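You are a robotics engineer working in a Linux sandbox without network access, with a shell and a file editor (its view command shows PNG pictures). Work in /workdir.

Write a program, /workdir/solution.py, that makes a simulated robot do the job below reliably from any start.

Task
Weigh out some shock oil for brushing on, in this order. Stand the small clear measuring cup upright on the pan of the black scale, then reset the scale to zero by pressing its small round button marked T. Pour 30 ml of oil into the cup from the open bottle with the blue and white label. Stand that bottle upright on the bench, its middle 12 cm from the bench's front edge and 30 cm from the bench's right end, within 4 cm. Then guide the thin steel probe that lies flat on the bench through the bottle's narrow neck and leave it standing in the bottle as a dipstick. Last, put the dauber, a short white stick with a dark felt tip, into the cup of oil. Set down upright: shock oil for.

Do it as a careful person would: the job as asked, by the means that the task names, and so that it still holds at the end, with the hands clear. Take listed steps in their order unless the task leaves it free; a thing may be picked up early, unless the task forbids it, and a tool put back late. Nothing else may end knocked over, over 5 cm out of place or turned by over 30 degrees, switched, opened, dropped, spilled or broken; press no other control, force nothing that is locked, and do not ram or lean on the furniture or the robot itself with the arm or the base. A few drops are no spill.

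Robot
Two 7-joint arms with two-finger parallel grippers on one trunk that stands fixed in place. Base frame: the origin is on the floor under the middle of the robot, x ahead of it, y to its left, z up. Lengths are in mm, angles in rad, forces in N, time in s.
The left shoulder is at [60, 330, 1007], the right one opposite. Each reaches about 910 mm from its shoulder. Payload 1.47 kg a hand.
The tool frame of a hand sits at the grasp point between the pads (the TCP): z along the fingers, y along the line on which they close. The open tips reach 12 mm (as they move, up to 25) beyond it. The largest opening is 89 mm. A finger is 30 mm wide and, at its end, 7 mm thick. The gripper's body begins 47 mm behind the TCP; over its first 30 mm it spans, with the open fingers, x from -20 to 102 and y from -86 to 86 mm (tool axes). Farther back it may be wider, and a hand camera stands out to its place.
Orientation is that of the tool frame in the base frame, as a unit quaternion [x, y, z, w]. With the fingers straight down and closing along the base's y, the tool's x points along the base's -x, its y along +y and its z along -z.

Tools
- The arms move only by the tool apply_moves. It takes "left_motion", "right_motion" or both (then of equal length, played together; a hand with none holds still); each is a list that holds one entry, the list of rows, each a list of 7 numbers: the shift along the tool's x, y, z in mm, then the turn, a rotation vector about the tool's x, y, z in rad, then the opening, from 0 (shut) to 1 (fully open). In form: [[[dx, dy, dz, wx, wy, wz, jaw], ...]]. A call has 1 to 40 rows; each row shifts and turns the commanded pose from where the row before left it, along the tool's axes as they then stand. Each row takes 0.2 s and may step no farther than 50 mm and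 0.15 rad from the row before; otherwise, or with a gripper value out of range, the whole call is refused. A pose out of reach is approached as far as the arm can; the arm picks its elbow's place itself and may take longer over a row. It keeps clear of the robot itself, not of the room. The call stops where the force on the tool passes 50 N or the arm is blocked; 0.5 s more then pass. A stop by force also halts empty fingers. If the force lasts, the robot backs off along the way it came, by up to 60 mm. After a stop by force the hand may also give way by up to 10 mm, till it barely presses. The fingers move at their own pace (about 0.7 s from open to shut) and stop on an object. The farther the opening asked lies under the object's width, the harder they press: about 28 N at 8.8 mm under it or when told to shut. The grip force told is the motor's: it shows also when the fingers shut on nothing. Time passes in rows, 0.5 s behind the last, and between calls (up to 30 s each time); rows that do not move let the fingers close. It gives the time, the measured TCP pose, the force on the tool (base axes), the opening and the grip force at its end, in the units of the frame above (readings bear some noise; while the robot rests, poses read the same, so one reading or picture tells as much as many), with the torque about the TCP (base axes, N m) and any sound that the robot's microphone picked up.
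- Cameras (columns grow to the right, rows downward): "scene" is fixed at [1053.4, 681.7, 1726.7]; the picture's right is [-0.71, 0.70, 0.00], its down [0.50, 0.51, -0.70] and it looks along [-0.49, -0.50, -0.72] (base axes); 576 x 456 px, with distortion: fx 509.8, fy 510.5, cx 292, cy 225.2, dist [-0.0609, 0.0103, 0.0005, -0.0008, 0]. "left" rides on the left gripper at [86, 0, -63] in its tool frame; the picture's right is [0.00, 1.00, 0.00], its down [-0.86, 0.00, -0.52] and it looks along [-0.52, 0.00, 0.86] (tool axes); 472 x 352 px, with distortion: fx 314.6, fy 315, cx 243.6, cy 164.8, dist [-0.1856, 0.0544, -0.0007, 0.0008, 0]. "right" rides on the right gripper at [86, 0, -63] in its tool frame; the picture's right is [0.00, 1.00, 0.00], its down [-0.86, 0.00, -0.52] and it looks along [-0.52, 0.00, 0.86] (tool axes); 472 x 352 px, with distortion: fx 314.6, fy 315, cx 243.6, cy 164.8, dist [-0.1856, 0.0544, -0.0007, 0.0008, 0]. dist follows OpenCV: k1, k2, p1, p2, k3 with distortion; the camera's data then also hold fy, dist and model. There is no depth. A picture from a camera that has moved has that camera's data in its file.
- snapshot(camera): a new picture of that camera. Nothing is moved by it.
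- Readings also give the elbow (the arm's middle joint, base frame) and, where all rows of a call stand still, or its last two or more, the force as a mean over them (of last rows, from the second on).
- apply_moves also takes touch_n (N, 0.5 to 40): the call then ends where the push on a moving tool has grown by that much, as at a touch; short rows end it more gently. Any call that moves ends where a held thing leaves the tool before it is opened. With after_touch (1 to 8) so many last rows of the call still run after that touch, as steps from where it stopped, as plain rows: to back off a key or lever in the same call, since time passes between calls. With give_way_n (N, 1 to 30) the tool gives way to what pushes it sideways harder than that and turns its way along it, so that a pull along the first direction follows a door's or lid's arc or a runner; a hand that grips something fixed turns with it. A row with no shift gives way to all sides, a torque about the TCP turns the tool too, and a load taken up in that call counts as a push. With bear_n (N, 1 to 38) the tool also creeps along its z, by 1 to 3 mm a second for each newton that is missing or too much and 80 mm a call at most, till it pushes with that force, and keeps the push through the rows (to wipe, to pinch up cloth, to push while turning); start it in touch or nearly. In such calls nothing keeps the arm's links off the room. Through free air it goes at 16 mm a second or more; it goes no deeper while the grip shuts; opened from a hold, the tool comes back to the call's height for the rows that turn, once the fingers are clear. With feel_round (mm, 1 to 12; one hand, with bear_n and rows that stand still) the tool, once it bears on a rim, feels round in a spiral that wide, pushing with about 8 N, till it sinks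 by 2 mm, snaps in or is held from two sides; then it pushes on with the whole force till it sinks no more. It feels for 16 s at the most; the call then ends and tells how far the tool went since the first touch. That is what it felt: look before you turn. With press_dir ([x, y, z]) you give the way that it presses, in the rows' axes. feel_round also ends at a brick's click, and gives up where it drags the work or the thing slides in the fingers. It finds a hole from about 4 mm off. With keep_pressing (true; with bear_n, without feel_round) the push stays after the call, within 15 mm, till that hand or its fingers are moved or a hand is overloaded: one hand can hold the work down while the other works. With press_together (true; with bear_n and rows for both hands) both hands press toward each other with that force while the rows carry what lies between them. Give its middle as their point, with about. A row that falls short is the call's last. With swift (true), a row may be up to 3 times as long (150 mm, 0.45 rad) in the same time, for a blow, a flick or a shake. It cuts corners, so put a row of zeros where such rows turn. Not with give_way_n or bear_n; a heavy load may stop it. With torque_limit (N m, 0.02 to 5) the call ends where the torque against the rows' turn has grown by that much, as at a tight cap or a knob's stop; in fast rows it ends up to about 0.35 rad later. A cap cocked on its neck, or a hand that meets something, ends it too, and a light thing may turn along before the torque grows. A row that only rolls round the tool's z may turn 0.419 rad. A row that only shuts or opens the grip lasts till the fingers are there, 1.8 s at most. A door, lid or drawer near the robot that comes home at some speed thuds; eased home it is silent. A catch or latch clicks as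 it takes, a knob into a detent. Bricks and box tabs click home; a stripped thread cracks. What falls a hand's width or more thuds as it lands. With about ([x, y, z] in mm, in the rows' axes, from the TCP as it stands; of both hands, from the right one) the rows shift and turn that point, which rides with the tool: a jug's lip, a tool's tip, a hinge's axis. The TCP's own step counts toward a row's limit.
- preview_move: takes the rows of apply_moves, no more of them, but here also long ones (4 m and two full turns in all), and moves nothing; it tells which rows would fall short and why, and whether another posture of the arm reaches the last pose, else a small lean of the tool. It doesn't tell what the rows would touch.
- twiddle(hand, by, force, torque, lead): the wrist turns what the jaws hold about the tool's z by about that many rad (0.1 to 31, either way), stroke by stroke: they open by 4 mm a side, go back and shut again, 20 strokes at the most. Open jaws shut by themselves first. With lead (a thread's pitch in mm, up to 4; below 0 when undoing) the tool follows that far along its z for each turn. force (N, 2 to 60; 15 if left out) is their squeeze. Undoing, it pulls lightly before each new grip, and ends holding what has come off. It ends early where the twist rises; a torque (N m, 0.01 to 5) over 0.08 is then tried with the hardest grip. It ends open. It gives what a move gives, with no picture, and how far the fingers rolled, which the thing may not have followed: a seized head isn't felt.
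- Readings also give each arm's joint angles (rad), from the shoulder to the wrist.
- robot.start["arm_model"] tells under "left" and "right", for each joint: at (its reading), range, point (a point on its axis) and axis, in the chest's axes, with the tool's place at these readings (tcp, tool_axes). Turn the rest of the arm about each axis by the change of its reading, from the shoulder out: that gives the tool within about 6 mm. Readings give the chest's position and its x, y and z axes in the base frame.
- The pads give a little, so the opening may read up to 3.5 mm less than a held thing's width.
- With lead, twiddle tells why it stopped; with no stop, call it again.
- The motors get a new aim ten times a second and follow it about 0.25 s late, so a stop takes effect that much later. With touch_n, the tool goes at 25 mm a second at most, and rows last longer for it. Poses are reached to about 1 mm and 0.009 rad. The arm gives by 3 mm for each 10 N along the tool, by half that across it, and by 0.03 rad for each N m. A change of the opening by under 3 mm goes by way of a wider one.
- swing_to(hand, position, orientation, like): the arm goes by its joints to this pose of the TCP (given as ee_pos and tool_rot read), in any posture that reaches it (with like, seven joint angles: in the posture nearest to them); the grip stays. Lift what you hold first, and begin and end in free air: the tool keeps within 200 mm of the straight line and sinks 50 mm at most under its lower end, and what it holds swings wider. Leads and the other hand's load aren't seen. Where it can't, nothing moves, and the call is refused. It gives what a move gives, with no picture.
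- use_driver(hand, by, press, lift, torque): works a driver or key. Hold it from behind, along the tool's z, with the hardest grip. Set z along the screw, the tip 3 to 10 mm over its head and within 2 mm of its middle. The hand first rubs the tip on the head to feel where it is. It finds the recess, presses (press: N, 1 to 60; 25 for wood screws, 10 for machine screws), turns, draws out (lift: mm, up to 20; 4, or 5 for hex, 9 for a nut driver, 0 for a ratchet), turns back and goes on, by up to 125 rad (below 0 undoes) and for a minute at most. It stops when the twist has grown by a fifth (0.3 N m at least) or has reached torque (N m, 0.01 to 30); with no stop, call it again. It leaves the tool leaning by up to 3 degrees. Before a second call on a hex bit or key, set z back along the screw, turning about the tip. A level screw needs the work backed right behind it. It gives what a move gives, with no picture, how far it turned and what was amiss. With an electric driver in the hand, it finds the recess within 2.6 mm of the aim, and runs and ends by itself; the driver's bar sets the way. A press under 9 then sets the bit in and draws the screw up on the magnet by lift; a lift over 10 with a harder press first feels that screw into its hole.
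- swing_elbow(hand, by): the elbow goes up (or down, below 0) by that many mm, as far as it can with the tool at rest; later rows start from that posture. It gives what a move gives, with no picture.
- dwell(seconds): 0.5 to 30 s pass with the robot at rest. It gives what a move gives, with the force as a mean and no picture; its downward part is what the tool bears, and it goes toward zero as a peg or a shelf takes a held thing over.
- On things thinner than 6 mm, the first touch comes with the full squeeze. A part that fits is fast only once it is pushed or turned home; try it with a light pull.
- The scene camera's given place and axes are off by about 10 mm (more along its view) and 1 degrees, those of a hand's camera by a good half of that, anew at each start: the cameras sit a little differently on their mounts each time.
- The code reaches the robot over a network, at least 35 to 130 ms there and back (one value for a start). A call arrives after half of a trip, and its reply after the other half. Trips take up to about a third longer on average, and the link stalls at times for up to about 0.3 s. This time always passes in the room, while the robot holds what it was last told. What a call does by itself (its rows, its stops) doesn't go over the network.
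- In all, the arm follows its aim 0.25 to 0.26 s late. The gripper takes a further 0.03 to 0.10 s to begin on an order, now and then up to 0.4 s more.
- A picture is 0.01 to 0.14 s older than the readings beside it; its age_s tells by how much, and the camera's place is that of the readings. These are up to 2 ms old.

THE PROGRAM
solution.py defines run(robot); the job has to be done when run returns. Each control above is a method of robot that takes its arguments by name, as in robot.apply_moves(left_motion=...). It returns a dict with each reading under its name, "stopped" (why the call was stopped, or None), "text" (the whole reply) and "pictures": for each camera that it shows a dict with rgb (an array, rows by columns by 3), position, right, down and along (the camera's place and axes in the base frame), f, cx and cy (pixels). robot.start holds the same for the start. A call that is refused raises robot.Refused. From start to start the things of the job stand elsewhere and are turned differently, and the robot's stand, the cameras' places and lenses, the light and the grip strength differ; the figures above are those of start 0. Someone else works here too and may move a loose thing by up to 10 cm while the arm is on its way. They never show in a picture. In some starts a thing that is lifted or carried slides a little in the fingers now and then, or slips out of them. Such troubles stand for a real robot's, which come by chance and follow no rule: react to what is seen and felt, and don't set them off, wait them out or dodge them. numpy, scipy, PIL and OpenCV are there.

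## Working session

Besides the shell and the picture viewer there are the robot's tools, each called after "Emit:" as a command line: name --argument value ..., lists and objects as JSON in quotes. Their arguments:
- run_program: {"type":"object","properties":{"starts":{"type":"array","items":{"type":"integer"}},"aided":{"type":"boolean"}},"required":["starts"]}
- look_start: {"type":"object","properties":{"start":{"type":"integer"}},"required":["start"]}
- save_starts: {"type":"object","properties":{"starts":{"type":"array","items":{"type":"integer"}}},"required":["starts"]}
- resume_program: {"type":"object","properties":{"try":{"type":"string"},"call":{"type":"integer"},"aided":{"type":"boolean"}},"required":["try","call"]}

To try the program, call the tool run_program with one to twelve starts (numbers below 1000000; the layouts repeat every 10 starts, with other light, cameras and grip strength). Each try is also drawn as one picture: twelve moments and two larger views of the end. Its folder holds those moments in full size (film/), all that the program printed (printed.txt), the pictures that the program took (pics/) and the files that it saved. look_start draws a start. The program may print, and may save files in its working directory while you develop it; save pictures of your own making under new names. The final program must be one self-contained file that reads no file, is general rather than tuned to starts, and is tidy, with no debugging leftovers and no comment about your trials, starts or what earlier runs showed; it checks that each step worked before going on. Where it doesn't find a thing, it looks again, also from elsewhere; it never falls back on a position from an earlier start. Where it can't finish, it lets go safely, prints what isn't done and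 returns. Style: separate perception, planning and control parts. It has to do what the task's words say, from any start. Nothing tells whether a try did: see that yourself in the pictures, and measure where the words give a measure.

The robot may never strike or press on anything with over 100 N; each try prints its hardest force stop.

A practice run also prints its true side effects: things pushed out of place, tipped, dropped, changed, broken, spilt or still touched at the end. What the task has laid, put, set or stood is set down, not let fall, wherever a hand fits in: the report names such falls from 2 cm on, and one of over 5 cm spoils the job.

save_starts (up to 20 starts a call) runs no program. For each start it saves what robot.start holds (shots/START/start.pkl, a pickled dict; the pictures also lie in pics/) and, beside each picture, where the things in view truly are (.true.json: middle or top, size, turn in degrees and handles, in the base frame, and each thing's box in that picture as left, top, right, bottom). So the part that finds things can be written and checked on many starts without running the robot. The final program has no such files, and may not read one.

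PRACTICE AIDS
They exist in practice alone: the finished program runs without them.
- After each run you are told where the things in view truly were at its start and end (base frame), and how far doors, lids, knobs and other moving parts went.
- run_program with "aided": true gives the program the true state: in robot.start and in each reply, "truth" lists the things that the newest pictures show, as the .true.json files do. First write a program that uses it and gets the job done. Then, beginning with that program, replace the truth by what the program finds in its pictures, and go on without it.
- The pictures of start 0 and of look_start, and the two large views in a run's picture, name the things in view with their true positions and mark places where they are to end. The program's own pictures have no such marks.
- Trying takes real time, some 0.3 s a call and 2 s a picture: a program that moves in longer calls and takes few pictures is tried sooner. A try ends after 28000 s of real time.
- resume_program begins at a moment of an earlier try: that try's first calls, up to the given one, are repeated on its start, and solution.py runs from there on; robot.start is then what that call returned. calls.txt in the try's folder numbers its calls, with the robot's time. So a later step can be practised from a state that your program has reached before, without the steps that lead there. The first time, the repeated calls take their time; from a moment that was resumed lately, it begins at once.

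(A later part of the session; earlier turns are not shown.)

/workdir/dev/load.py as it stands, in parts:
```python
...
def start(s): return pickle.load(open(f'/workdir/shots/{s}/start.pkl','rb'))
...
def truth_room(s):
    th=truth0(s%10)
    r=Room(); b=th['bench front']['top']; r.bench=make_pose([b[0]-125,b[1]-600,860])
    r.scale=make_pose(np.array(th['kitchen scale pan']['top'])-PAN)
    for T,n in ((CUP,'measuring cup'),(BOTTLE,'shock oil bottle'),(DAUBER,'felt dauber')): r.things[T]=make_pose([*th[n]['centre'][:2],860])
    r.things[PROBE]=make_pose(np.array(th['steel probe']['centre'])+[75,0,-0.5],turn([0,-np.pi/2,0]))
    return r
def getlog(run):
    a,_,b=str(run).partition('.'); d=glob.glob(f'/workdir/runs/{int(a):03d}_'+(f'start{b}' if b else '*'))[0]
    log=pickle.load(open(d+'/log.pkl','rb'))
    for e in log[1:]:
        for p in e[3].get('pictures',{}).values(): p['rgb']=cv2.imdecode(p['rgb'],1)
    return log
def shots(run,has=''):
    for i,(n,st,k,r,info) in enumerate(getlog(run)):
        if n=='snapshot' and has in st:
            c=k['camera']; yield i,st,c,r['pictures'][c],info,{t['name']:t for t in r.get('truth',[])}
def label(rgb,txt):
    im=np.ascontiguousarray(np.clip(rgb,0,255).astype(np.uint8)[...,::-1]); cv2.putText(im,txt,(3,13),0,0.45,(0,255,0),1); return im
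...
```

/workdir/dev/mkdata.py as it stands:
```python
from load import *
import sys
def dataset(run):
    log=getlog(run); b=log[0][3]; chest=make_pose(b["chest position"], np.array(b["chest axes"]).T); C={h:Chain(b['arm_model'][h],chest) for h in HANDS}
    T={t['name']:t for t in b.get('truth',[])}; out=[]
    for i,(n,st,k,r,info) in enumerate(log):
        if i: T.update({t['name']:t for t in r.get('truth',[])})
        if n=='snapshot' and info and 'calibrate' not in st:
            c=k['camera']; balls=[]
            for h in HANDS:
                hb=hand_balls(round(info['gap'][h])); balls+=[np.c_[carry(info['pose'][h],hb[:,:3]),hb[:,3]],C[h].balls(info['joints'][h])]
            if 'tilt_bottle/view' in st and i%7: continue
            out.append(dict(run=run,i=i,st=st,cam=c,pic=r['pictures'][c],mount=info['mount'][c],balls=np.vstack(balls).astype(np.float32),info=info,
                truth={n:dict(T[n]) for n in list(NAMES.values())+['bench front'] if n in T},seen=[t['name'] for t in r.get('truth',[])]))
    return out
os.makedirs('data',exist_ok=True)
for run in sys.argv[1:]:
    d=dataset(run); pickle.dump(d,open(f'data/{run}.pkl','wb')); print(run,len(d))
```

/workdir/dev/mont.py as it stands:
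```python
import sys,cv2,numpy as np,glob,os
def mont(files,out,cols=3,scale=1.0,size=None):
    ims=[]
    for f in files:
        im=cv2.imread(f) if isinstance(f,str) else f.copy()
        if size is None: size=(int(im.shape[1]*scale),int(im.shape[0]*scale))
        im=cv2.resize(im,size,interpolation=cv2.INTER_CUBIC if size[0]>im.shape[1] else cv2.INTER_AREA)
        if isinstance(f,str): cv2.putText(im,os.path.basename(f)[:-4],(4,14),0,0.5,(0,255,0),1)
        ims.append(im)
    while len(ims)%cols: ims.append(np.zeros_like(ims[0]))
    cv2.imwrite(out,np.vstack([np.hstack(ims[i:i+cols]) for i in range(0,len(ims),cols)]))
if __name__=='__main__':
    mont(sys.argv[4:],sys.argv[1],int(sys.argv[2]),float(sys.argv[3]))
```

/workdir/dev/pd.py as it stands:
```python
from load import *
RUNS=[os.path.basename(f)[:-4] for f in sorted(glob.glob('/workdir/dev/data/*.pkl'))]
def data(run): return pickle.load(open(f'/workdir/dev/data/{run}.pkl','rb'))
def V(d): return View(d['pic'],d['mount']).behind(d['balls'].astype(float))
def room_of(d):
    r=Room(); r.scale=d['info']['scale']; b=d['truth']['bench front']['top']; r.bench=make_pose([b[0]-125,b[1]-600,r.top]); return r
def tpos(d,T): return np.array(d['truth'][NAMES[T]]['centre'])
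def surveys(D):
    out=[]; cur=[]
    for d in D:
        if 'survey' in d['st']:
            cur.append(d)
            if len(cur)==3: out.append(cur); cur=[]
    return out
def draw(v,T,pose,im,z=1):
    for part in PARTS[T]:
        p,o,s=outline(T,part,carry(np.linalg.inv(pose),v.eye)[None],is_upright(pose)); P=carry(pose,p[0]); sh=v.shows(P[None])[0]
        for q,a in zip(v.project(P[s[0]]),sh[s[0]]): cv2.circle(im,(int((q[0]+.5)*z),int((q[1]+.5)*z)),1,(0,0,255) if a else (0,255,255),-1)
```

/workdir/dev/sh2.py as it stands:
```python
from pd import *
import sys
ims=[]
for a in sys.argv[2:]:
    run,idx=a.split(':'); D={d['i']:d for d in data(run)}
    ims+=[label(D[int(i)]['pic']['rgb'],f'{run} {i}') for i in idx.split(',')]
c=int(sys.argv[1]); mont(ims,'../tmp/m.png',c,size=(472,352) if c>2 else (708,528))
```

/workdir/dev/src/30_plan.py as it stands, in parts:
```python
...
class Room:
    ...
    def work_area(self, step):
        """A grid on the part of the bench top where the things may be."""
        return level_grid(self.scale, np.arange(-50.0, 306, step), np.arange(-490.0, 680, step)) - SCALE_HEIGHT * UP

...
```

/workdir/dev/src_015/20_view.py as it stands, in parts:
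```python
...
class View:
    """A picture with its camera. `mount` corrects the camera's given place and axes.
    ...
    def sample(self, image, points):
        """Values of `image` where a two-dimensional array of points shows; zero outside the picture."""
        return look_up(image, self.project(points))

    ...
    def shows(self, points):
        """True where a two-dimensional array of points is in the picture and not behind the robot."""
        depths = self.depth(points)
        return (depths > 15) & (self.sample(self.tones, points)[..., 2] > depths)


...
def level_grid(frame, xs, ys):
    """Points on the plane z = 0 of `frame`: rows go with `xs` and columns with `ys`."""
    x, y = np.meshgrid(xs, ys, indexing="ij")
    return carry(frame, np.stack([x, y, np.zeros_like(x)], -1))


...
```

Emit:
run_program --starts '[18,19,20,21,22,27]' --aided true

```text
start 18: the program ran to its end; ended at 464 s after 282 calls; force stops 0; side effects: none; picture: runs/020_start18/film.png
truly, at the start (base frame, mm): measuring cup middle [703.0, 186.0, 885.0], turned -167.0 degrees; kitchen scale pan top [738.0, 50.0, 878.0], turned -90.0 degrees; kitchen scale tare button middle [634.0, -5.0, 879.0], slid to -0.0 (shut 0.0, open 2.0); shock oil bottle middle [821.0, 292.0, 909.0], turned -39.0 degrees; bench front top [705.0, 150.0, 860.0], turned -90.0 degrees; steel probe middle [675.0, -270.0, 863.0], turned -90.0 degrees; shock oil top [821.0, 292.0, 864.0], turned -39.0 degrees; felt dauber middle [614.0, 239.0, 895.0], turned -173.0 degrees
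truly, at the end (base frame, mm): measuring cup middle [740.0, 50.0, 903.0], turned -132.0 degrees; kitchen scale pan top [738.0, 50.0, 878.0], turned -90.0 degrees; kitchen scale tare button middle [634.0, -5.0, 879.0], slid to -0.0 (shut 0.0, open 2.0); shock oil bottle middle [698.0, -149.0, 909.0], turned -58.0 degrees; bench front top [705.0, 150.0, 860.0], turned -90.0 degrees; steel probe middle [696.0, -147.0, 938.0], turned 129.0 degrees; shock oil top [698.0, -149.0, 864.0], turned -58.0 degrees; felt dauber middle [740.0, 51.0, 917.0], turned 174.0 degrees
truly, parts that move: kitchen scale tare button slides from 0 (shut) to 2 (open) mm: -0 at the start, -0 to 1.4 on the way, -0 at the end; transmitter switch slides from 0 (shut) to 8 (open) mm: 0 at the start, 0 to 0 on the way, 0 at the end; steering wheel of the transmitter turns from 0 (shut) to 35 (open) degrees: -0 at the start, -0 to -0 on the way, -0 at the end; battery hatch turns from 0 (shut) to 150 (open) degrees: -0 at the start, -0 to -0 on the way, -0 at the end; throttle trigger slides from 0 (shut) to 12 (open) mm: -0 at the start, -0 to -0 on the way, -0 at the end
  [92] refused swing_to it found no way there; nothing moved
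  [230] refused swing_to it found no way there; nothing moved
Done, with 28 g of oil in the cup.
t 464 calls 281

start 19: the program ran to its end; ended at 470 s after 280 calls; force stops 0; side effects: none; picture: runs/020_start19/film.png
truly, at the start (base frame, mm): measuring cup middle [747.0, 197.0, 885.0], turned -124.0 degrees; kitchen scale pan top [688.0, 50.0, 878.0], turned -90.0 degrees; kitchen scale tare button middle [584.0, -5.0, 879.0], slid to -0.0 (shut 0.0, open 2.0); shock oil bottle middle [676.0, 268.0, 909.0], turned 74.0 degrees; bench front top [655.0, 150.0, 860.0], turned -90.0 degrees; steel probe middle [626.0, -270.0, 863.0], turned -90.0 degrees; shock oil top [676.0, 268.0, 864.0], turned 74.0 degrees; felt dauber middle [561.0, 164.0, 895.0], turned 117.0 degrees; kitchen scale middle [670.0, 50.0, 869.0], turned -90.0 degrees
truly, at the end (base frame, mm): measuring cup middle [688.0, 49.0, 903.0], turned -137.0 degrees; kitchen scale pan top [688.0, 50.0, 878.0], turned -90.0 degrees; kitchen scale tare button middle [584.0, -5.0, 879.0], slid to -0.0 (shut 0.0, open 2.0); shock oil bottle middle [644.0, -152.0, 909.0], turned 37.0 degrees; bench front top [655.0, 150.0, 860.0], turned -90.0 degrees; steel probe middle [646.0, -154.0, 938.0], turned -158.0 degrees; shock oil top [644.0, -152.0, 864.0], turned 37.0 degrees; felt dauber middle [687.0, 47.0, 917.0], turned 111.0 degrees
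truly, parts that move: kitchen scale tare button slides from 0 (shut) to 2 (open) mm: -0 at the start, -0 to 1.4 on the way, -0 at the end; steering wheel of the transmitter turns from 0 (shut) to 35 (open) degrees: -0 at the start, -0 to -0 on the way, -0 at the end; transmitter switch slides from 0 (shut) to 8 (open) mm: 0 at the start, 0 to 0 on the way, 0 at the end; battery hatch turns from 0 (shut) to 150 (open) degrees: -0 at the start, -0 to -0 on the way, -0 at the end; throttle trigger slides from 0 (shut) to 12 (open) mm: -0 at the start, -0 to -0 on the way, -0 at the end
  [226] JUMP steel probe [-1. -9.  0.] stand_probe_in_bottle/pick/tak hand 52
  [279] refused swing_to it found no way there; nothing moved
Done, with 29 g of oil in the cup.
t 470 calls 280

start 20: the program ran to its end; ended at 460 s after 289 calls; force stops 0; side effects: none; picture: runs/020_start20/film.png
truly, at the start (base frame, mm): measuring cup middle [692.0, 233.0, 885.0], turned 99.0 degrees; kitchen scale pan top [638.0, 0.0, 878.0], turned -90.0 degrees; kitchen scale tare button middle [534.0, -55.0, 879.0], slid to -0.0 (shut 0.0, open 2.0); shock oil bottle middle [581.0, 236.0, 909.0], turned -122.0 degrees; bench front top [605.0, 100.0, 860.0], turned -90.0 degrees; steel probe middle [576.0, -320.0, 863.0], turned -90.0 degrees; shock oil top [581.0, 236.0, 864.0], turned -122.0 degrees; felt dauber middle [492.0, 402.0, 895.0], turned -155.0 degrees; kitchen scale middle [620.0, 0.0, 869.0], turned -90.0 degrees
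truly, at the end (base frame, mm): measuring cup middle [637.0, 1.0, 903.0], turned 93.0 degrees; kitchen scale pan top [638.0, 0.0, 878.0], turned -90.0 degrees; kitchen scale tare button middle [534.0, -55.0, 879.0], slid to -0.0 (shut 0.0, open 2.0); shock oil bottle middle [595.0, -197.0, 909.0], turned -171.0 degrees; bench front top [605.0, 100.0, 860.0], turned -90.0 degrees; steel probe middle [595.0, -200.0, 938.0], turned -173.0 degrees; shock oil top [595.0, -197.0, 864.0], turned -171.0 degrees; felt dauber middle [637.0, 1.0, 917.0], turned 166.0 degrees; pinion gear middle [747.0, 389.0, 865.0], turned -40.0 degrees; pinion gear middle [763.0, 428.0, 865.0], turned -90.0 degrees; oil bottle cap middle [770.0, 330.0, 867.0], turned -90.0 degrees; steering wheel of the transmitter middle [811.0, -218.0, 1016.0], turned to -0.0 degrees (shut 0.0, open 35.0); sponge middle [770.0, -253.0, 876.0]; pinion gear middle [786.0, 378.0, 865.0], turned 10.0 degrees
truly, parts that move: kitchen scale tare button slides from 0 (shut) to 2 (open) mm: -0 at the start, -0 to 1.4 on the way, -0 at the end; steering wheel of the transmitter turns from 0 (shut) to 35 (open) degrees: -0 at the start, -0 to -0 on the way, -0 at the end; transmitter switch slides from 0 (shut) to 8 (open) mm: 0 at the start, 0 to 0 on the way, 0 at the end; battery hatch turns from 0 (shut) to 150 (open) degrees: -0 at the start, -0 to -0 on the way, -0 at the end; throttle trigger slides from 0 (shut) to 12 (open) mm: -0 at the start, -0 to -0 on the way, -0 at the end
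  [10] refused swing_to it found no way there; nothing moved
Done, with 28 g of oil in the cup.
t 460 calls 289

start 21: the program ran to its end; ended at 457 s after 290 calls; force stops 0; side effects: none; picture: runs/020_start21/film.png
truly, at the start (base frame, mm): measuring cup middle [724.0, 264.0, 885.0], turned 153.0 degrees; kitchen scale pan top [688.0, 50.0, 878.0], turned -90.0 degrees; kitchen scale tare button middle [584.0, -5.0, 879.0], slid to -0.0 (shut 0.0, open 2.0); shock oil bottle middle [646.0, 298.0, 909.0], turned 146.0 degrees; bench front top [655.0, 150.0, 860.0], turned -90.0 degrees; steel probe middle [625.0, -270.0, 863.0], turned -90.0 degrees; shock oil top [646.0, 298.0, 864.0], turned 146.0 degrees; felt dauber middle [603.0, 405.0, 895.0], turned 143.0 degrees; kitchen scale middle [670.0, 50.0, 869.0], turned -90.0 degrees
truly, at the end (base frame, mm): measuring cup middle [689.0, 50.0, 903.0], turned 120.0 degrees; kitchen scale pan top [688.0, 50.0, 878.0], turned -90.0 degrees; kitchen scale tare button middle [584.0, -5.0, 879.0], slid to -0.0 (shut 0.0, open 2.0); shock oil bottle middle [648.0, -149.0, 909.0], turned 95.0 degrees; bench front top [655.0, 150.0, 860.0], turned -90.0 degrees; steel probe middle [646.0, -147.0, 938.0], turned -169.0 degrees; shock oil top [648.0, -149.0, 864.0], turned 95.0 degrees; felt dauber middle [690.0, 51.0, 917.0], turned 111.0 degrees
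truly, parts that move: kitchen scale tare button slides from 0 (shut) to 2 (open) mm: -0 at the start, -0 to 1.4 on the way, -0 at the end; steering wheel of the transmitter turns from 0 (shut) to 35 (open) degrees: -0 at the start, -0 to -0 on the way, -0 at the end; transmitter switch slides from 0 (shut) to 8 (open) mm: 0 at the start, 0 to 0 on the way, 0 at the end; battery hatch turns from 0 (shut) to 150 (open) degrees: -0 at the start, -0 to -0 on the way, -0 at the end; throttle trigger slides from 0 (shut) to 12 (open) mm: -0 at the start, -0 to -0 on the way, -0 at the end
Done, with 29 g of oil in the cup.
t 457 calls 291

start 22: the program ran to its end; ended at 511 s after 299 calls; force stops 0; side effects: none; picture: runs/020_start22/film.png
truly, at the start (base frame, mm): measuring cup middle [662.0, 175.0, 885.0], turned 145.0 degrees; kitchen scale pan top [688.0, 0.0, 878.0], turned -90.0 degrees; kitchen scale tare button middle [584.0, -55.0, 879.0], slid to -0.0 (shut 0.0, open 2.0); shock oil bottle middle [783.0, 186.0, 909.0], turned 147.0 degrees; bench front top [655.0, 100.0, 860.0], turned -90.0 degrees; steel probe middle [625.0, -320.0, 863.0], turned -90.0 degrees; shock oil top [783.0, 186.0, 864.0], turned 147.0 degrees; felt dauber middle [724.0, 343.0, 895.0], turned -67.0 degrees
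truly, at the end (base frame, mm): measuring cup middle [687.0, 0.0, 903.0], turned 128.0 degrees; kitchen scale pan top [688.0, 0.0, 878.0], turned -90.0 degrees; kitchen scale tare button middle [584.0, -55.0, 879.0], slid to -0.0 (shut 0.0, open 2.0); shock oil bottle middle [644.0, -200.0, 909.0], turned 120.0 degrees; bench front top [655.0, 100.0, 860.0], turned -90.0 degrees; steel probe middle [645.0, -204.0, 938.0], turned -165.0 degrees; shock oil top [644.0, -200.0, 864.0], turned 120.0 degrees; felt dauber middle [686.0, -3.0, 917.0], turned -96.0 degrees
truly, parts that move: kitchen scale tare button slides from 0 (shut) to 2 (open) mm: -0 at the start, -0 to 1.4 on the way, -0 at the end; steering wheel of the transmitter turns from 0 (shut) to 35 (open) degrees: -0 at the start, -0 to -0 on the way, -0 at the end; transmitter switch slides from 0 (shut) to 8 (open) mm: 0 at the start, 0 to 0 on the way, 0 at the end; battery hatch turns from 0 (shut) to 150 (open) degrees: -0 at the start, -0 to -0 on the way, -0 at the end; throttle trigger slides from 0 (shut) to 12 (open) mm: -0 at the start, -0 to -0 on the way, -0 at the end
  [63] miss cup
Done, with 28 g of oil in the cup.
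t 511 calls 300

start 27: the program ran to its end; ended at 537 s after 226 calls; force stops 0; side effects: none; picture: runs/020_start27/film.png
truly, at the start (base frame, mm): measuring cup middle [766.0, 222.0, 885.0], turned -15.0 degrees; kitchen scale pan top [688.0, 0.0, 878.0], turned -90.0 degrees; kitchen scale tare button middle [584.0, -55.0, 879.0], slid to -0.0 (shut 0.0, open 2.0); shock oil bottle middle [696.0, 201.0, 909.0], turned -87.0 degrees; bench front top [655.0, 100.0, 860.0], turned -90.0 degrees; steel probe middle [625.0, -320.0, 863.0], turned -90.0 degrees; shock oil top [696.0, 201.0, 864.0], turned -87.0 degrees; felt dauber middle [622.0, 128.0, 895.0], turned -117.0 degrees
truly, at the end (base frame, mm): measuring cup middle [766.0, 222.0, 885.0], turned -15.0 degrees; kitchen scale pan top [688.0, 0.0, 878.0], turned -90.0 degrees; kitchen scale tare button middle [584.0, -55.0, 879.0], slid to -0.0 (shut 0.0, open 2.0); shock oil bottle middle [696.0, 201.0, 909.0], turned -87.0 degrees; bench front top [655.0, 100.0, 860.0], turned -90.0 degrees; steel probe middle [625.0, -320.0, 863.0], turned -90.0 degrees; shock oil top [696.0, 201.0, 864.0], turned -87.0 degrees; felt dauber middle [622.0, 128.0, 895.0], turned -117.0 degrees
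truly, parts that move: kitchen scale tare button slides from 0 (shut) to 2 (open) mm: -0 at the start, -0 to -0 on the way, -0 at the end; steering wheel of the transmitter turns from 0 (shut) to 35 (open) degrees: -0 at the start, -0 to -0 on the way, -0 at the end; transmitter switch slides from 0 (shut) to 8 (open) mm: 0 at the start, 0 to 0 on the way, 0 at the end; battery hatch turns from 0 (shut) to 150 (open) degrees: -0 at the start, -0 to -0 on the way, -0 at the end
  [67] miss cup
  [67] miss dauber
  [87] miss cup
  [107] miss cup
  [106] survey/park/travel/move: Mishap: the cup was not found.
  [127] miss cup
  [127] miss dauber
  [147] miss cup
  [167] miss cup
  [166] survey/park/travel/move: Mishap: the cup was not found.
  [187] miss cup
  [207] miss cup
  [227] miss cup
  [226] survey/park/travel/move: Mishap: the cup was not found.
Not done: stand cup on pan, reset scale, pour oil, stand bottle, stand probe in bottle, put dauber in cup.
t 537 calls 227
```

```bash
cd /workdir/dev; python mkdata.py 20.18 20.19 20.20 20.21 20.22 20.27; python - <<'EOF'
from pd import *
print([(d['i'],d['cam']) for d in data('20.27')][:13]); print([(d['i'],d['cam']) for d in data('20.22')][:9])
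idx=[str(d['i']) for d in data('20.27')][:12]
os.system('python sh2.py 4 20.27:'+','.join(idx))
EOF
```

```text
20.18 40
20.19 40
20.20 40
20.21 40
20.22 44
20.27 36
[(50, 'left'), (52, 'left'), (56, 'right'), (60, 'right'), (70, 'left'), (72, 'left'), (76, 'right'), (80, 'right'), (90, 'left'), (92, 'left'), (96, 'right'), (100, 'right'), (110, 'left')]
[(48, 'left'), (52, 'left'), (56, 'right'), (58, 'right'), (66, 'left'), (68, 'left'), (72, 'right'), (76, 'right'), (84, 'left')]
```

View /workdir/tmp/m.png

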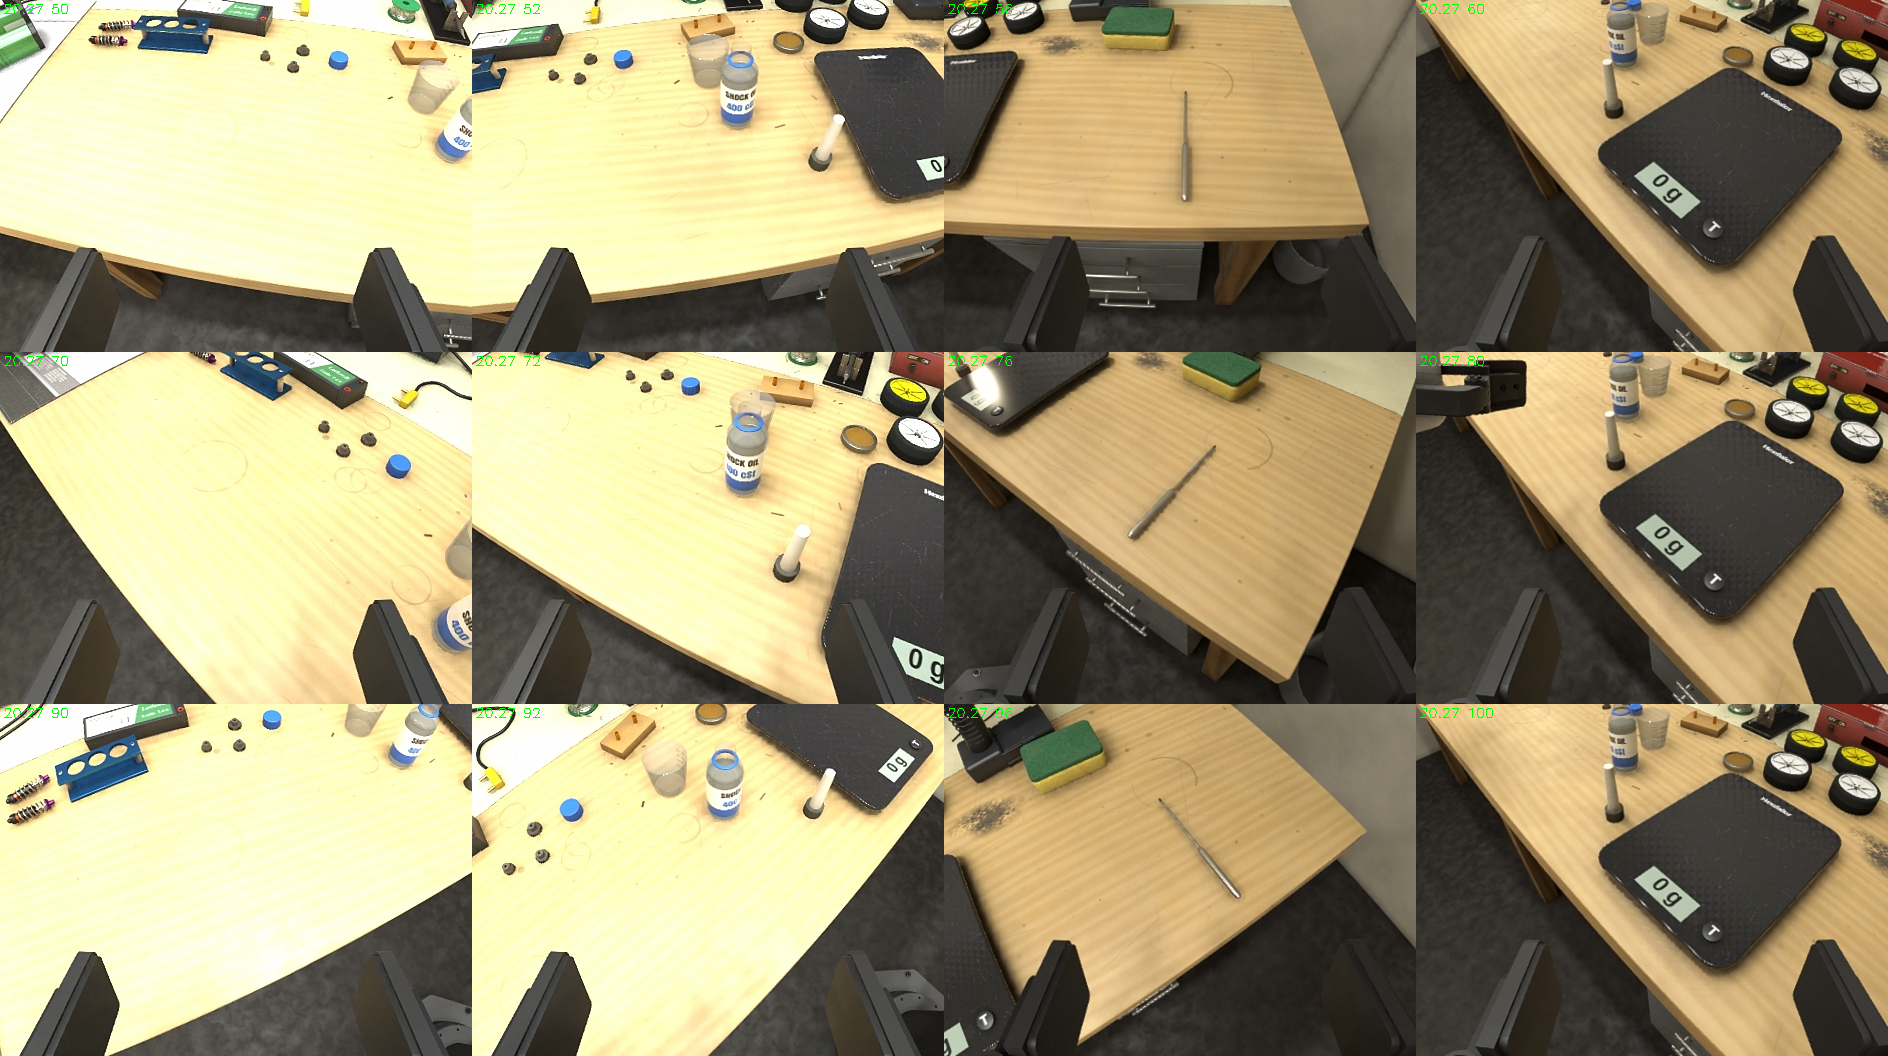

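```bash
cd /workdir/dev; ls ../shots | sort -n | tr '\n' ' '; python - <<'EOF'
from pd import *
D={d['i']:d for d in data('20.27')}
for i in (50,52,70,90,92,56,60):
    v=V(D[i]); room=room_of(D[i]); g=room.work_area(6); sh=v.shows(g); rgb=v.sample(v.rgb,g)[sh]; rgb=rgb[rgb[:,0]>120]
    print(i,'wood',v.wood,'pct',np.percentile(rgb,[5,25,50,75,95],axis=0).round().astype(int).tolist())
v=V(D[70]); a=cv2.GaussianBlur(v.rgb,(0,0),1).reshape(-1,3); 
for i in (70,52,90,56):
    a=cv2.GaussianBlur(V(D[i]).rgb,(0,0),1).reshape(-1,3); w=a[(a[:,0]>a[:,2]*1.1)&(a[:,0]>120)]
    print(i,[(b,*np.median(w[np.abs(w[:,2]-b)<4],axis=0)[:2].round().astype(int).tolist()) for b in range(80,240,12) if (np.abs(w[:,2]-b)<4).sum()>200])
EOF
```

```text
0 1 2 3 4 5 6 7 8 9 10 11 12 13 14 15 16 17 18 19 50 wood [0.43 5.44] pct [[212, 190, 144], [254, 254, 189], [254, 255, 200], [255, 255, 212], [255, 255, 225]]
52 wood [0.39 5.52] pct [[179, 160, 116], [250, 219, 155], [254, 243, 171], [255, 254, 184], [255, 255, 203]]
70 wood [0.38 5.53] pct [[237, 205, 147], [254, 246, 173], [254, 254, 184], [255, 255, 192], [255, 255, 203]]
90 wood [0.37 5.53] pct [[213, 198, 152], [254, 254, 190], [254, 255, 201], [255, 255, 211], [255, 255, 226]]
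92 wood [0.39 5.52] pct [[196, 177, 129], [253, 239, 168], [254, 254, 185], [255, 255, 196], [255, 255, 211]]
56 wood [0.56 5.21] pct [[167, 140, 89], [198, 164, 106], [209, 174, 114], [221, 184, 123], [229, 194, 134]]
60 wood [0.5  5.22] pct [[146, 127, 88], [200, 170, 116], [225, 192, 135], [235, 204, 145], [243, 215, 158]]
70 [(92, 134, 124), (104, 151, 138), (116, 167, 151), (128, 185, 169), (140, 236, 201), (152, 250, 216), (164, 254, 235), (176, 254, 249), (188, 254, 255), (200, 255, 255), (212, 254, 255), (224, 255, 255)]
52 [(80, 158, 126), (92, 169, 138), (104, 174, 149), (116, 196, 167), (128, 213, 183), (140, 238, 204), (152, 253, 222), (164, 254, 237), (176, 254, 249), (188, 254, 255), (200, 255, 255), (212, 254, 255), (224, 255, 255)]
90 [(92, 133, 121), (104, 144, 135), (116, 159, 148), (128, 181, 166), (140, 200, 182), (152, 231, 211), (164, 252, 237), (176, 254, 252), (188, 254, 254), (200, 254, 255), (212, 254, 255), (224, 255, 255)]
56 [(80, 151, 124), (92, 153, 130), (104, 193, 160), (116, 212, 176), (128, 225, 188), (140, 233, 198), (164, 219, 207)]
```

Emit:
save_starts --starts '[100,101,102,103,104,105,106,107,108,109,110,111,112,113,114,115,116,117,118,119]'

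```text
shots/100: start.pkl, pics/000_scene.true.json, pics/000_right.true.json, pics/000_left.true.json
shots/101: start.pkl, pics/000_scene.true.json, pics/000_right.true.json, pics/000_left.true.json
shots/102: start.pkl, pics/000_scene.true.json, pics/000_right.true.json, pics/000_left.true.json
shots/103: start.pkl, pics/000_scene.true.json, pics/000_right.true.json, pics/000_left.true.json
shots/104: start.pkl, pics/000_scene.true.json, pics/000_right.true.json, pics/000_left.true.json
shots/105: start.pkl, pics/000_scene.true.json, pics/000_right.true.json, pics/000_left.true.json
shots/106: start.pkl, pics/000_scene.true.json, pics/000_right.true.json, pics/000_left.true.json
shots/107: start.pkl, pics/000_scene.true.json, pics/000_right.true.json, pics/000_left.true.json
shots/108: start.pkl, pics/000_scene.true.json, pics/000_right.true.json, pics/000_left.true.json
shots/109: start.pkl, pics/000_scene.true.json, pics/000_right.true.json, pics/000_left.true.json
shots/110: start.pkl, pics/000_scene.true.json, pics/000_right.true.json, pics/000_left.true.json
shots/111: start.pkl, pics/000_scene.true.json, pics/000_right.true.json, pics/000_left.true.json
shots/112: start.pkl, pics/000_scene.true.json, pics/000_right.true.json, pics/000_left.true.json
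shots/113: start.pkl, pics/000_scene.true.json, pics/000_right.true.json, pics/000_left.true.json
shots/114: start.pkl, pics/000_scene.true.json, pics/000_right.true.json, pics/000_left.true.json
shots/115: start.pkl, pics/000_scene.true.json, pics/000_right.true.json, pics/000_left.true.json
shots/116: start.pkl, pics/000_scene.true.json, pics/000_right.true.json, pics/000_left.true.json
shots/117: start.pkl, pics/000_scene.true.json, pics/000_right.true.json, pics/000_left.true.json
shots/118: start.pkl, pics/000_scene.true.json, pics/000_right.true.json, pics/000_left.true.json
shots/119: start.pkl, pics/000_scene.true.json, pics/000_right.true.json, pics/000_left.true.json
```

```bash
cd /workdir/dev; cat > t_exp.py <<'EOF'
from load import *
import sys
rows=[]
for s in sorted(int(x) for x in os.listdir('../shots')):
    S=start(s); r=truth_room(s); out=[]
    for c in ('left','right','scene'):
        v=View(S['pictures'][c]); g=level_grid(r.bench,np.arange(10.,250,4),np.arange(20.,1100,4)); sh=v.shows(g); rgb=v.sample(v.rgb,g)[sh]
        rgb=rgb[(rgb[:,0]>90)&(rgb[:,0]>rgb[:,2]*1.1)]
        out.append(np.median(rgb,axis=0).round().astype(int).tolist() if len(rgb)>100 else None)
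    rows.append((s,out))
for s,o in rows: print(s,*o)
EOF
python t_exp.py
```

```text
0 [207, 176, 121] [224, 189, 130] [216, 183, 127]
1 [241, 209, 148] [239, 207, 145] [220, 185, 134]
2 [228, 193, 133] [228, 200, 140] [205, 178, 132]
3 [229, 201, 142] [197, 160, 105] [214, 178, 121]
4 [216, 180, 120] [208, 174, 117] [213, 178, 125]
5 [252, 212, 150] [210, 173, 118] [203, 175, 130]
6 [216, 185, 130] [240, 207, 143] [243, 204, 144]
7 [254, 228, 161] [226, 202, 145] [233, 205, 154]
8 [225, 185, 125] [250, 213, 143] [214, 178, 123]
9 [238, 198, 137] [209, 174, 115] [214, 179, 121]
10 [242, 213, 153] [227, 190, 132] [230, 200, 143]
11 [244, 205, 144] [212, 178, 120] [193, 165, 115]
12 [245, 208, 143] [227, 191, 129] [209, 182, 132]
13 [249, 216, 152] [203, 172, 116] [226, 199, 146]
14 [232, 196, 138] [143, 118, 77] [204, 175, 125]
15 [250, 212, 145] [220, 184, 122] [216, 184, 131]
16 [214, 183, 129] [237, 183, 120] [222, 187, 133]
17 [238, 196, 131] [224, 185, 122] [236, 209, 152]
18 [234, 198, 137] [248, 209, 140] [220, 186, 130]
19 [220, 187, 125] [221, 183, 120] [199, 172, 127]
100 [254, 226, 158] [249, 204, 131] [253, 217, 149]
101 [231, 188, 130] [234, 193, 129] [218, 189, 139]
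102 [228, 196, 136] [228, 190, 125] [193, 167, 116]
103 [253, 224, 161] [195, 167, 119] [220, 193, 145]
104 [252, 213, 143] [246, 205, 133] [221, 182, 126]
105 [236, 198, 134] [254, 220, 150] [229, 193, 135]
106 [240, 208, 145] [220, 192, 131] [233, 193, 132]
107 [208, 181, 127] [206, 170, 114] [215, 180, 121]
108 [254, 253, 199] [199, 168, 114] [227, 194, 140]
109 [240, 209, 145] [196, 169, 114] [244, 206, 145]
110 [213, 185, 133] [189, 159, 108] [212, 188, 133]
111 [199, 165, 113] [234, 197, 139] [241, 197, 141]
112 [238, 197, 135] [199, 162, 108] [219, 183, 127]
113 [216, 185, 129] [223, 188, 130] [227, 196, 144]
114 [245, 213, 150] [222, 192, 133] [214, 182, 129]
115 [234, 201, 138] [232, 199, 139] [201, 174, 122]
116 [254, 218, 156] [224, 198, 143] [224, 192, 140]
117 [239, 203, 142] [222, 188, 131] [218, 182, 132]
118 [218, 186, 130] [220, 178, 123] [210, 185, 136]
119 [210, 172, 115] [229, 193, 131] [195, 162, 109]
```

Emit:
save_starts --starts '[120,121,122,123,124,125,126,127,128,129,130,131,132,133,134,135,136,137,138,139]'

```text
shots/120: start.pkl, pics/000_scene.true.json, pics/000_right.true.json, pics/000_left.true.json
shots/121: start.pkl, pics/000_scene.true.json, pics/000_right.true.json, pics/000_left.true.json
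shots/122: start.pkl, pics/000_scene.true.json, pics/000_right.true.json, pics/000_left.true.json
shots/123: start.pkl, pics/000_scene.true.json, pics/000_right.true.json, pics/000_left.true.json
shots/124: start.pkl, pics/000_scene.true.json, pics/000_right.true.json, pics/000_left.true.json
shots/125: start.pkl, pics/000_scene.true.json, pics/000_right.true.json, pics/000_left.true.json
shots/126: start.pkl, pics/000_scene.true.json, pics/000_right.true.json, pics/000_left.true.json
shots/127: start.pkl, pics/000_scene.true.json, pics/000_right.true.json, pics/000_left.true.json
shots/128: start.pkl, pics/000_scene.true.json, pics/000_right.true.json, pics/000_left.true.json
shots/129: start.pkl, pics/000_scene.true.json, pics/000_right.true.json, pics/000_left.true.json
shots/130: start.pkl, pics/000_scene.true.json, pics/000_right.true.json, pics/000_left.true.json
shots/131: start.pkl, pics/000_scene.true.json, pics/000_right.true.json, pics/000_left.true.json
shots/132: start.pkl, pics/000_scene.true.json, pics/000_right.true.json, pics/000_left.true.json
shots/133: start.pkl, pics/000_scene.true.json, pics/000_right.true.json, pics/000_left.true.json
shots/134: start.pkl, pics/000_scene.true.json, pics/000_right.true.json, pics/000_left.true.json
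shots/135: start.pkl, pics/000_scene.true.json, pics/000_right.true.json, pics/000_left.true.json
shots/136: start.pkl, pics/000_scene.true.json, pics/000_right.true.json, pics/000_left.true.json
shots/137: start.pkl, pics/000_scene.true.json, pics/000_right.true.json, pics/000_left.true.json
shots/138: start.pkl, pics/000_scene.true.json, pics/000_right.true.json, pics/000_left.true.json
shots/139: start.pkl, pics/000_scene.true.json, pics/000_right.true.json, pics/000_left.true.json
```

Emit:
save_starts --starts '[140,141,142,143,144,145,146,147,148,149,150,151,152,153,154,155,156,157,158,159]'

```text
shots/140: start.pkl, pics/000_scene.true.json, pics/000_right.true.json, pics/000_left.true.json
shots/141: start.pkl, pics/000_scene.true.json, pics/000_right.true.json, pics/000_left.true.json
shots/142: start.pkl, pics/000_scene.true.json, pics/000_right.true.json, pics/000_left.true.json
shots/143: start.pkl, pics/000_scene.true.json, pics/000_right.true.json, pics/000_left.true.json
shots/144: start.pkl, pics/000_scene.true.json, pics/000_right.true.json, pics/000_left.true.json
shots/145: start.pkl, pics/000_scene.true.json, pics/000_right.true.json, pics/000_left.true.json
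shots/146: start.pkl, pics/000_scene.true.json, pics/000_right.true.json, pics/000_left.true.json
shots/147: start.pkl, pics/000_scene.true.json, pics/000_right.true.json, pics/000_left.true.json
shots/148: start.pkl, pics/000_scene.true.json, pics/000_right.true.json, pics/000_left.true.json
shots/149: start.pkl, pics/000_scene.true.json, pics/000_right.true.json, pics/000_left.true.json
shots/150: start.pkl, pics/000_scene.true.json, pics/000_right.true.json, pics/000_left.true.json
shots/151: start.pkl, pics/000_scene.true.json, pics/000_right.true.json, pics/000_left.true.json
shots/152: start.pkl, pics/000_scene.true.json, pics/000_right.true.json, pics/000_left.true.json
shots/153: start.pkl, pics/000_scene.true.json, pics/000_right.true.json, pics/000_left.true.json
shots/154: start.pkl, pics/000_scene.true.json, pics/000_right.true.json, pics/000_left.true.json
shots/155: start.pkl, pics/000_scene.true.json, pics/000_right.true.json, pics/000_left.true.json
shots/156: start.pkl, pics/000_scene.true.json, pics/000_right.true.json, pics/000_left.true.json
shots/157: start.pkl, pics/000_scene.true.json, pics/000_right.true.json, pics/000_left.true.json
shots/158: start.pkl, pics/000_scene.true.json, pics/000_right.true.json, pics/000_left.true.json
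shots/159: start.pkl, pics/000_scene.true.json, pics/000_right.true.json, pics/000_left.true.json
```

Emit:
save_starts --starts '[160,161,162,163,164,165,166,167,168,169,170,171,172,173,174,175,176,177,178,179]'

```text
shots/160: start.pkl, pics/000_scene.true.json, pics/000_right.true.json, pics/000_left.true.json
shots/161: start.pkl, pics/000_scene.true.json, pics/000_right.true.json, pics/000_left.true.json
shots/162: start.pkl, pics/000_scene.true.json, pics/000_right.true.json, pics/000_left.true.json
shots/163: start.pkl, pics/000_scene.true.json, pics/000_right.true.json, pics/000_left.true.json
shots/164: start.pkl, pics/000_scene.true.json, pics/000_right.true.json, pics/000_left.true.json
shots/165: start.pkl, pics/000_scene.true.json, pics/000_right.true.json, pics/000_left.true.json
shots/166: start.pkl, pics/000_scene.true.json, pics/000_right.true.json, pics/000_left.true.json
shots/167: start.pkl, pics/000_scene.true.json, pics/000_right.true.json, pics/000_left.true.json
shots/168: start.pkl, pics/000_scene.true.json, pics/000_right.true.json, pics/000_left.true.json
shots/169: start.pkl, pics/000_scene.true.json, pics/000_right.true.json, pics/000_left.true.json
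shots/170: start.pkl, pics/000_scene.true.json, pics/000_right.true.json, pics/000_left.true.json
shots/171: start.pkl, pics/000_scene.true.json, pics/000_right.true.json, pics/000_left.true.json
shots/172: start.pkl, pics/000_scene.true.json, pics/000_right.true.json, pics/000_left.true.json
shots/173: start.pkl, pics/000_scene.true.json, pics/000_right.true.json, pics/000_left.true.json
shots/174: start.pkl, pics/000_scene.true.json, pics/000_right.true.json, pics/000_left.true.json
shots/175: start.pkl, pics/000_scene.true.json, pics/000_right.true.json, pics/000_left.true.json
shots/176: start.pkl, pics/000_scene.true.json, pics/000_right.true.json, pics/000_left.true.json
shots/177: start.pkl, pics/000_scene.true.json, pics/000_right.true.json, pics/000_left.true.json
shots/178: start.pkl, pics/000_scene.true.json, pics/000_right.true.json, pics/000_left.true.json
shots/179: start.pkl, pics/000_scene.true.json, pics/000_right.true.json, pics/000_left.true.json
```

Emit:
save_starts --starts '[180,181,182,183,184,185,186,187,188,189,190,191,192,193,194,195,196,197,198,199]'

```text
shots/180: start.pkl, pics/000_scene.true.json, pics/000_right.true.json, pics/000_left.true.json
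shots/181: start.pkl, pics/000_scene.true.json, pics/000_right.true.json, pics/000_left.true.json
shots/182: start.pkl, pics/000_scene.true.json, pics/000_right.true.json, pics/000_left.true.json
shots/183: start.pkl, pics/000_scene.true.json, pics/000_right.true.json, pics/000_left.true.json
shots/184: start.pkl, pics/000_scene.true.json, pics/000_right.true.json, pics/000_left.true.json
shots/185: start.pkl, pics/000_scene.true.json, pics/000_right.true.json, pics/000_left.true.json
shots/186: start.pkl, pics/000_scene.true.json, pics/000_right.true.json, pics/000_left.true.json
shots/187: start.pkl, pics/000_scene.true.json, pics/000_right.true.json, pics/000_left.true.json
shots/188: start.pkl, pics/000_scene.true.json, pics/000_right.true.json, pics/000_left.true.json
shots/189: start.pkl, pics/000_scene.true.json, pics/000_right.true.json, pics/000_left.true.json
shots/190: start.pkl, pics/000_scene.true.json, pics/000_right.true.json, pics/000_left.true.json
shots/191: start.pkl, pics/000_scene.true.json, pics/000_right.true.json, pics/000_left.true.json
shots/192: start.pkl, pics/000_scene.true.json, pics/000_right.true.json, pics/000_left.true.json
shots/193: start.pkl, pics/000_scene.true.json, pics/000_right.true.json, pics/000_left.true.json
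shots/194: start.pkl, pics/000_scene.true.json, pics/000_right.true.json, pics/000_left.true.json
shots/195: start.pkl, pics/000_scene.true.json, pics/000_right.true.json, pics/000_left.true.json
shots/196: start.pkl, pics/000_scene.true.json, pics/000_right.true.json, pics/000_left.true.json
shots/197: start.pkl, pics/000_scene.true.json, pics/000_right.true.json, pics/000_left.true.json
shots/198: start.pkl, pics/000_scene.true.json, pics/000_right.true.json, pics/000_left.true.json
shots/199: start.pkl, pics/000_scene.true.json, pics/000_right.true.json, pics/000_left.true.json
```

```bash
cd /workdir/dev; cat > t_exp.py <<'EOF'
from load import *
import sys
rows=[]
for s in sorted(int(x) for x in os.listdir('../shots')):
    S=start(s); r=truth_room(s)
    for c in ('left','right'):
        v=View(S['pictures'][c]); g=level_grid(r.bench,np.arange(10.,250,4),np.arange(20.,1100,4)); sh=v.shows(g); rgb=v.sample(v.rgb,g)[sh]
        rgb=rgb[(rgb[:,0]>70)&(rgb[:,0]>rgb[:,2]*1.1)]
        if len(rgb)<100: continue
        m=np.median(rgb,axis=0); G=v.rgb[...,2]; hp=G-cv2.GaussianBlur(G,(0,0),1.5); noise=1.48*np.median(np.abs(v.sample(hp,g)[sh]))
        gr=lambda a: np.hypot(cv2.Sobel(a,-1,1,0),cv2.Sobel(a,-1,0,1)); a,b=gr(G),gr(cv2.GaussianBlur(G,(0,0),2)); k=b>np.percentile(b,98)
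        sharp=np.percentile(a[k],90)/np.percentile(b[k],90)
        rows.append((s,c[0],*m,np.log(m[0]/m[2]),np.log(m[1]/m[2]),noise,sharp))
for j,nm in ((4,'blue'),(6,'G/B'),(7,'noise'),(8,'sharp')):
    R=sorted(rows,key=lambda r:r[j]); f=lambda r:f'{r[0]}{r[1]}:{r[j]:.2f}'
    print(nm,'low',*map(f,R[:8]),'| med',f(R[len(R)//2]),'| high',*map(f,R[-10:]))
R=sorted([r for r in rows if r[2]<250],key=lambda r:r[5]); j=5; print('R/B',*map(f,R[:6]),'|',f(R[len(R)//2]),'|',*map(f,R[-6:]),len(rows))
EOF
python t_exp.py
```

```text
blue low 14r:77.29 174r:102.44 3r:105.00 162r:106.69 198r:107.00 179r:107.03 110r:107.86 112r:107.86 | med 122l:129.25 | high 124l:156.81 196l:157.09 100l:157.56 7l:160.55 103l:160.77 144l:161.87 133l:163.71 168r:163.87 135r:171.16 108l:173.58
G/B low 108l:0.30 168l:0.32 152r:0.32 139l:0.32 7r:0.33 116r:0.33 153l:0.33 149l:0.33 | med 15l:0.38 | high 140l:0.44 150r:0.44 100r:0.44 183r:0.45 194r:0.45 144r:0.45 159r:0.46 199r:0.48 128r:0.49 171r:0.51
noise low 174r:1.36 108l:1.50 158l:1.57 16r:1.61 172l:1.66 158r:1.69 140r:1.73 176r:1.73 | med 187l:2.63 | high 12l:3.37 124l:3.38 196l:3.39 153r:3.41 149r:3.42 177r:3.42 13l:3.56 189r:3.61 10l:3.63 195l:3.73
sharp low 158r:1.72 174r:1.74 18r:1.76 16r:1.80 146r:1.80 140r:1.81 148r:1.81 158l:1.82 | med 199l:2.38 | high 138l:2.92 112l:2.92 156l:2.94 153l:2.94 154r:2.94 181l:2.96 17l:2.97 120l:3.00 183l:3.09 145l:3.11
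R/B 108l:0.36 139l:0.42 152r:0.43 146r:0.44 7r:0.44 195l:0.44 | 9l:0.55 | 150r:0.65 176l:0.65 199r:0.68 16r:0.68 159r:0.76 128r:0.78 240
```

```bash
cd /workdir/dev; python - <<'EOF'
from load import *
ims=[label(start(s)['pictures'][{'l':'left','r':'right'}[c]]['rgb'],f'{s}{c}') for s,c in [(14,'r'),(174,'r'),(135,'r'),(108,'l'),(168,'r'),(133,'l'),(171,'r'),(128,'r'),(159,'r'),(158,'r'),(195,'l'),(144,'l')]]
mont(ims,'../tmp/m.png',4,size=(400,298))
EOF
```

```text
(no output)
```

View /workdir/tmp/m.png

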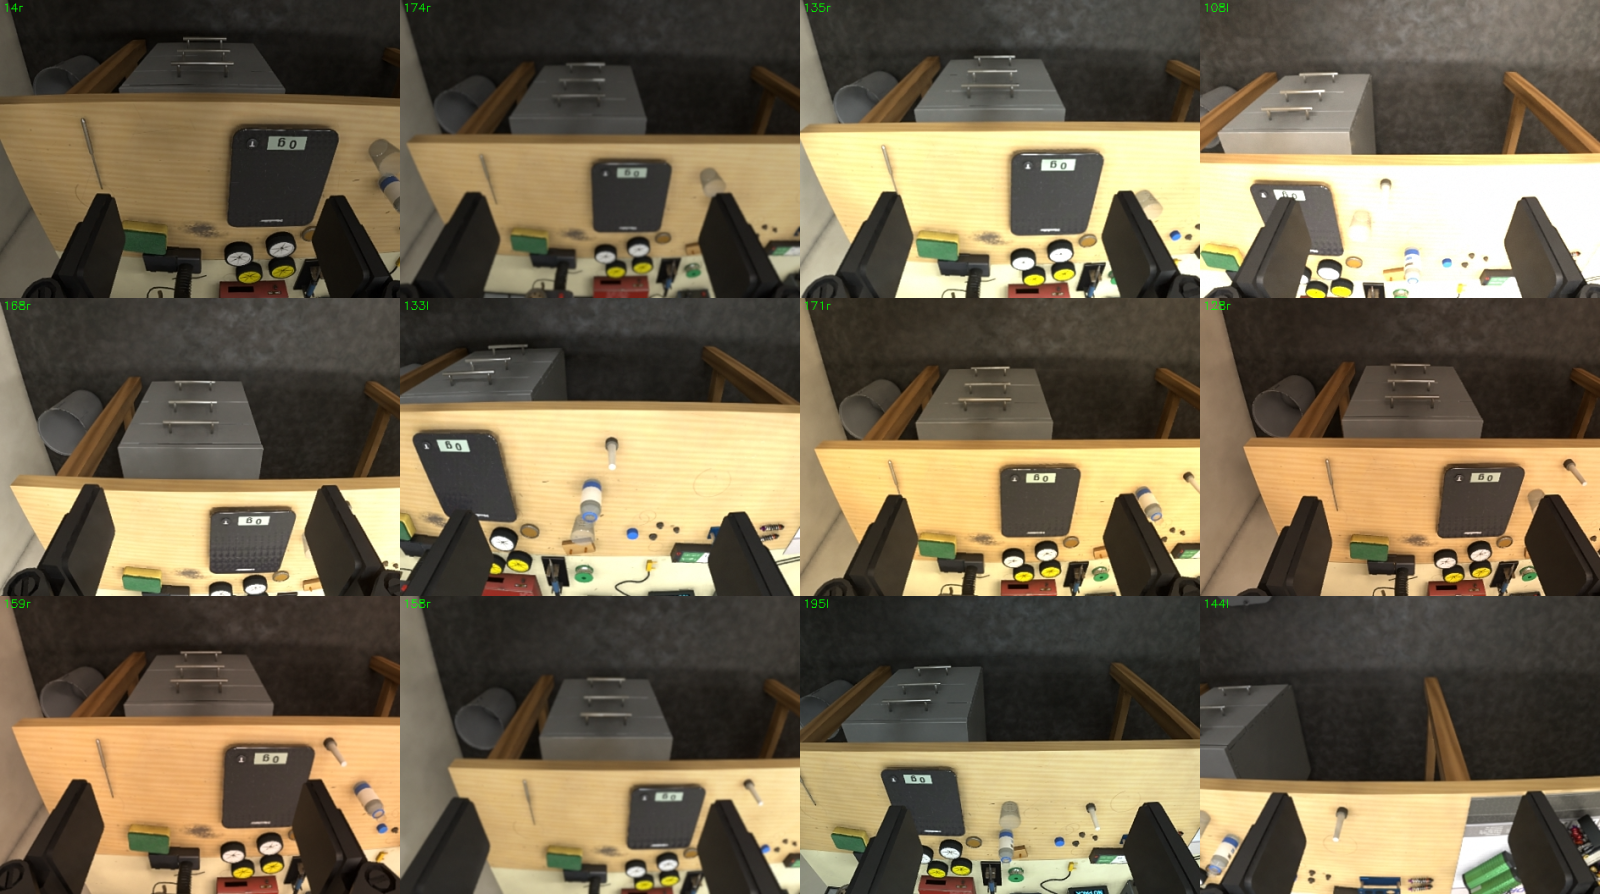

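```bash
cd /workdir/dev; python - <<'EOF'
from load import *
log=getlog('20.27')
ims=[label(log[0][3]['pictures']['left']['rgb'],'start')]+[label(p['rgb'],f'{i} {c}') for i,st,c,p,info,T in shots('20.27','calibrate') if c=='left']
for im in ims: print(im.mean().round(), np.mean((im/255.)**2.2).round(3), end=' | ')
print()
for run in ('20.27','20.18','20.21'):
  for cam in ('left','right'):
    print(run,cam,[(int(p['rgb'].mean()),int(np.percentile(p['rgb'][...,2],85))) for i,st,c,p,info,T in shots(run) if c==cam][:14])
mont(ims,'../tmp/m.png',4,size=(400,298))
EOF
```

```text
108.0 0.265 | 127.0 0.336 | 139.0 0.393 | 114.0 0.267 | 135.0 0.378 | 132.0 0.347 | 89.0 0.173 | 
20.27 left [(127, 180), (139, 199), (114, 158), (135, 194), (131, 164), (88, 144), (188, 220), (163, 194), (185, 199), (167, 198), (191, 218), (177, 205), (180, 199), (172, 214)]
20.27 right [(104, 142), (87, 150), (98, 124), (63, 71), (105, 147), (77, 121), (109, 122), (98, 134), (107, 124), (96, 132), (111, 123), (101, 136), (107, 120), (114, 156)]
20.18 left [(99, 133), (95, 128), (93, 125), (100, 139), (104, 127), (70, 108), (149, 150), (131, 145), (115, 132), (110, 127), (101, 116), (106, 125), (95, 117), (140, 155)]
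20.18 right [(107, 142), (84, 142), (103, 126), (72, 93), (106, 145), (82, 124), (112, 124), (109, 148), (112, 154), (105, 145), (94, 137), (87, 122), (96, 134), (90, 125)]
20.21 left [(90, 122), (105, 142), (79, 107), (90, 123), (98, 125), (68, 107), (136, 140), (126, 143), (126, 129), (141, 137), (125, 119), (132, 129), (88, 124), (150, 151)]
20.21 right [(110, 161), (85, 147), (102, 136), (72, 89), (114, 163), (82, 128), (115, 133), (107, 150), (114, 161), (117, 166), (106, 156), (99, 141), (94, 135), (97, 138)]
```

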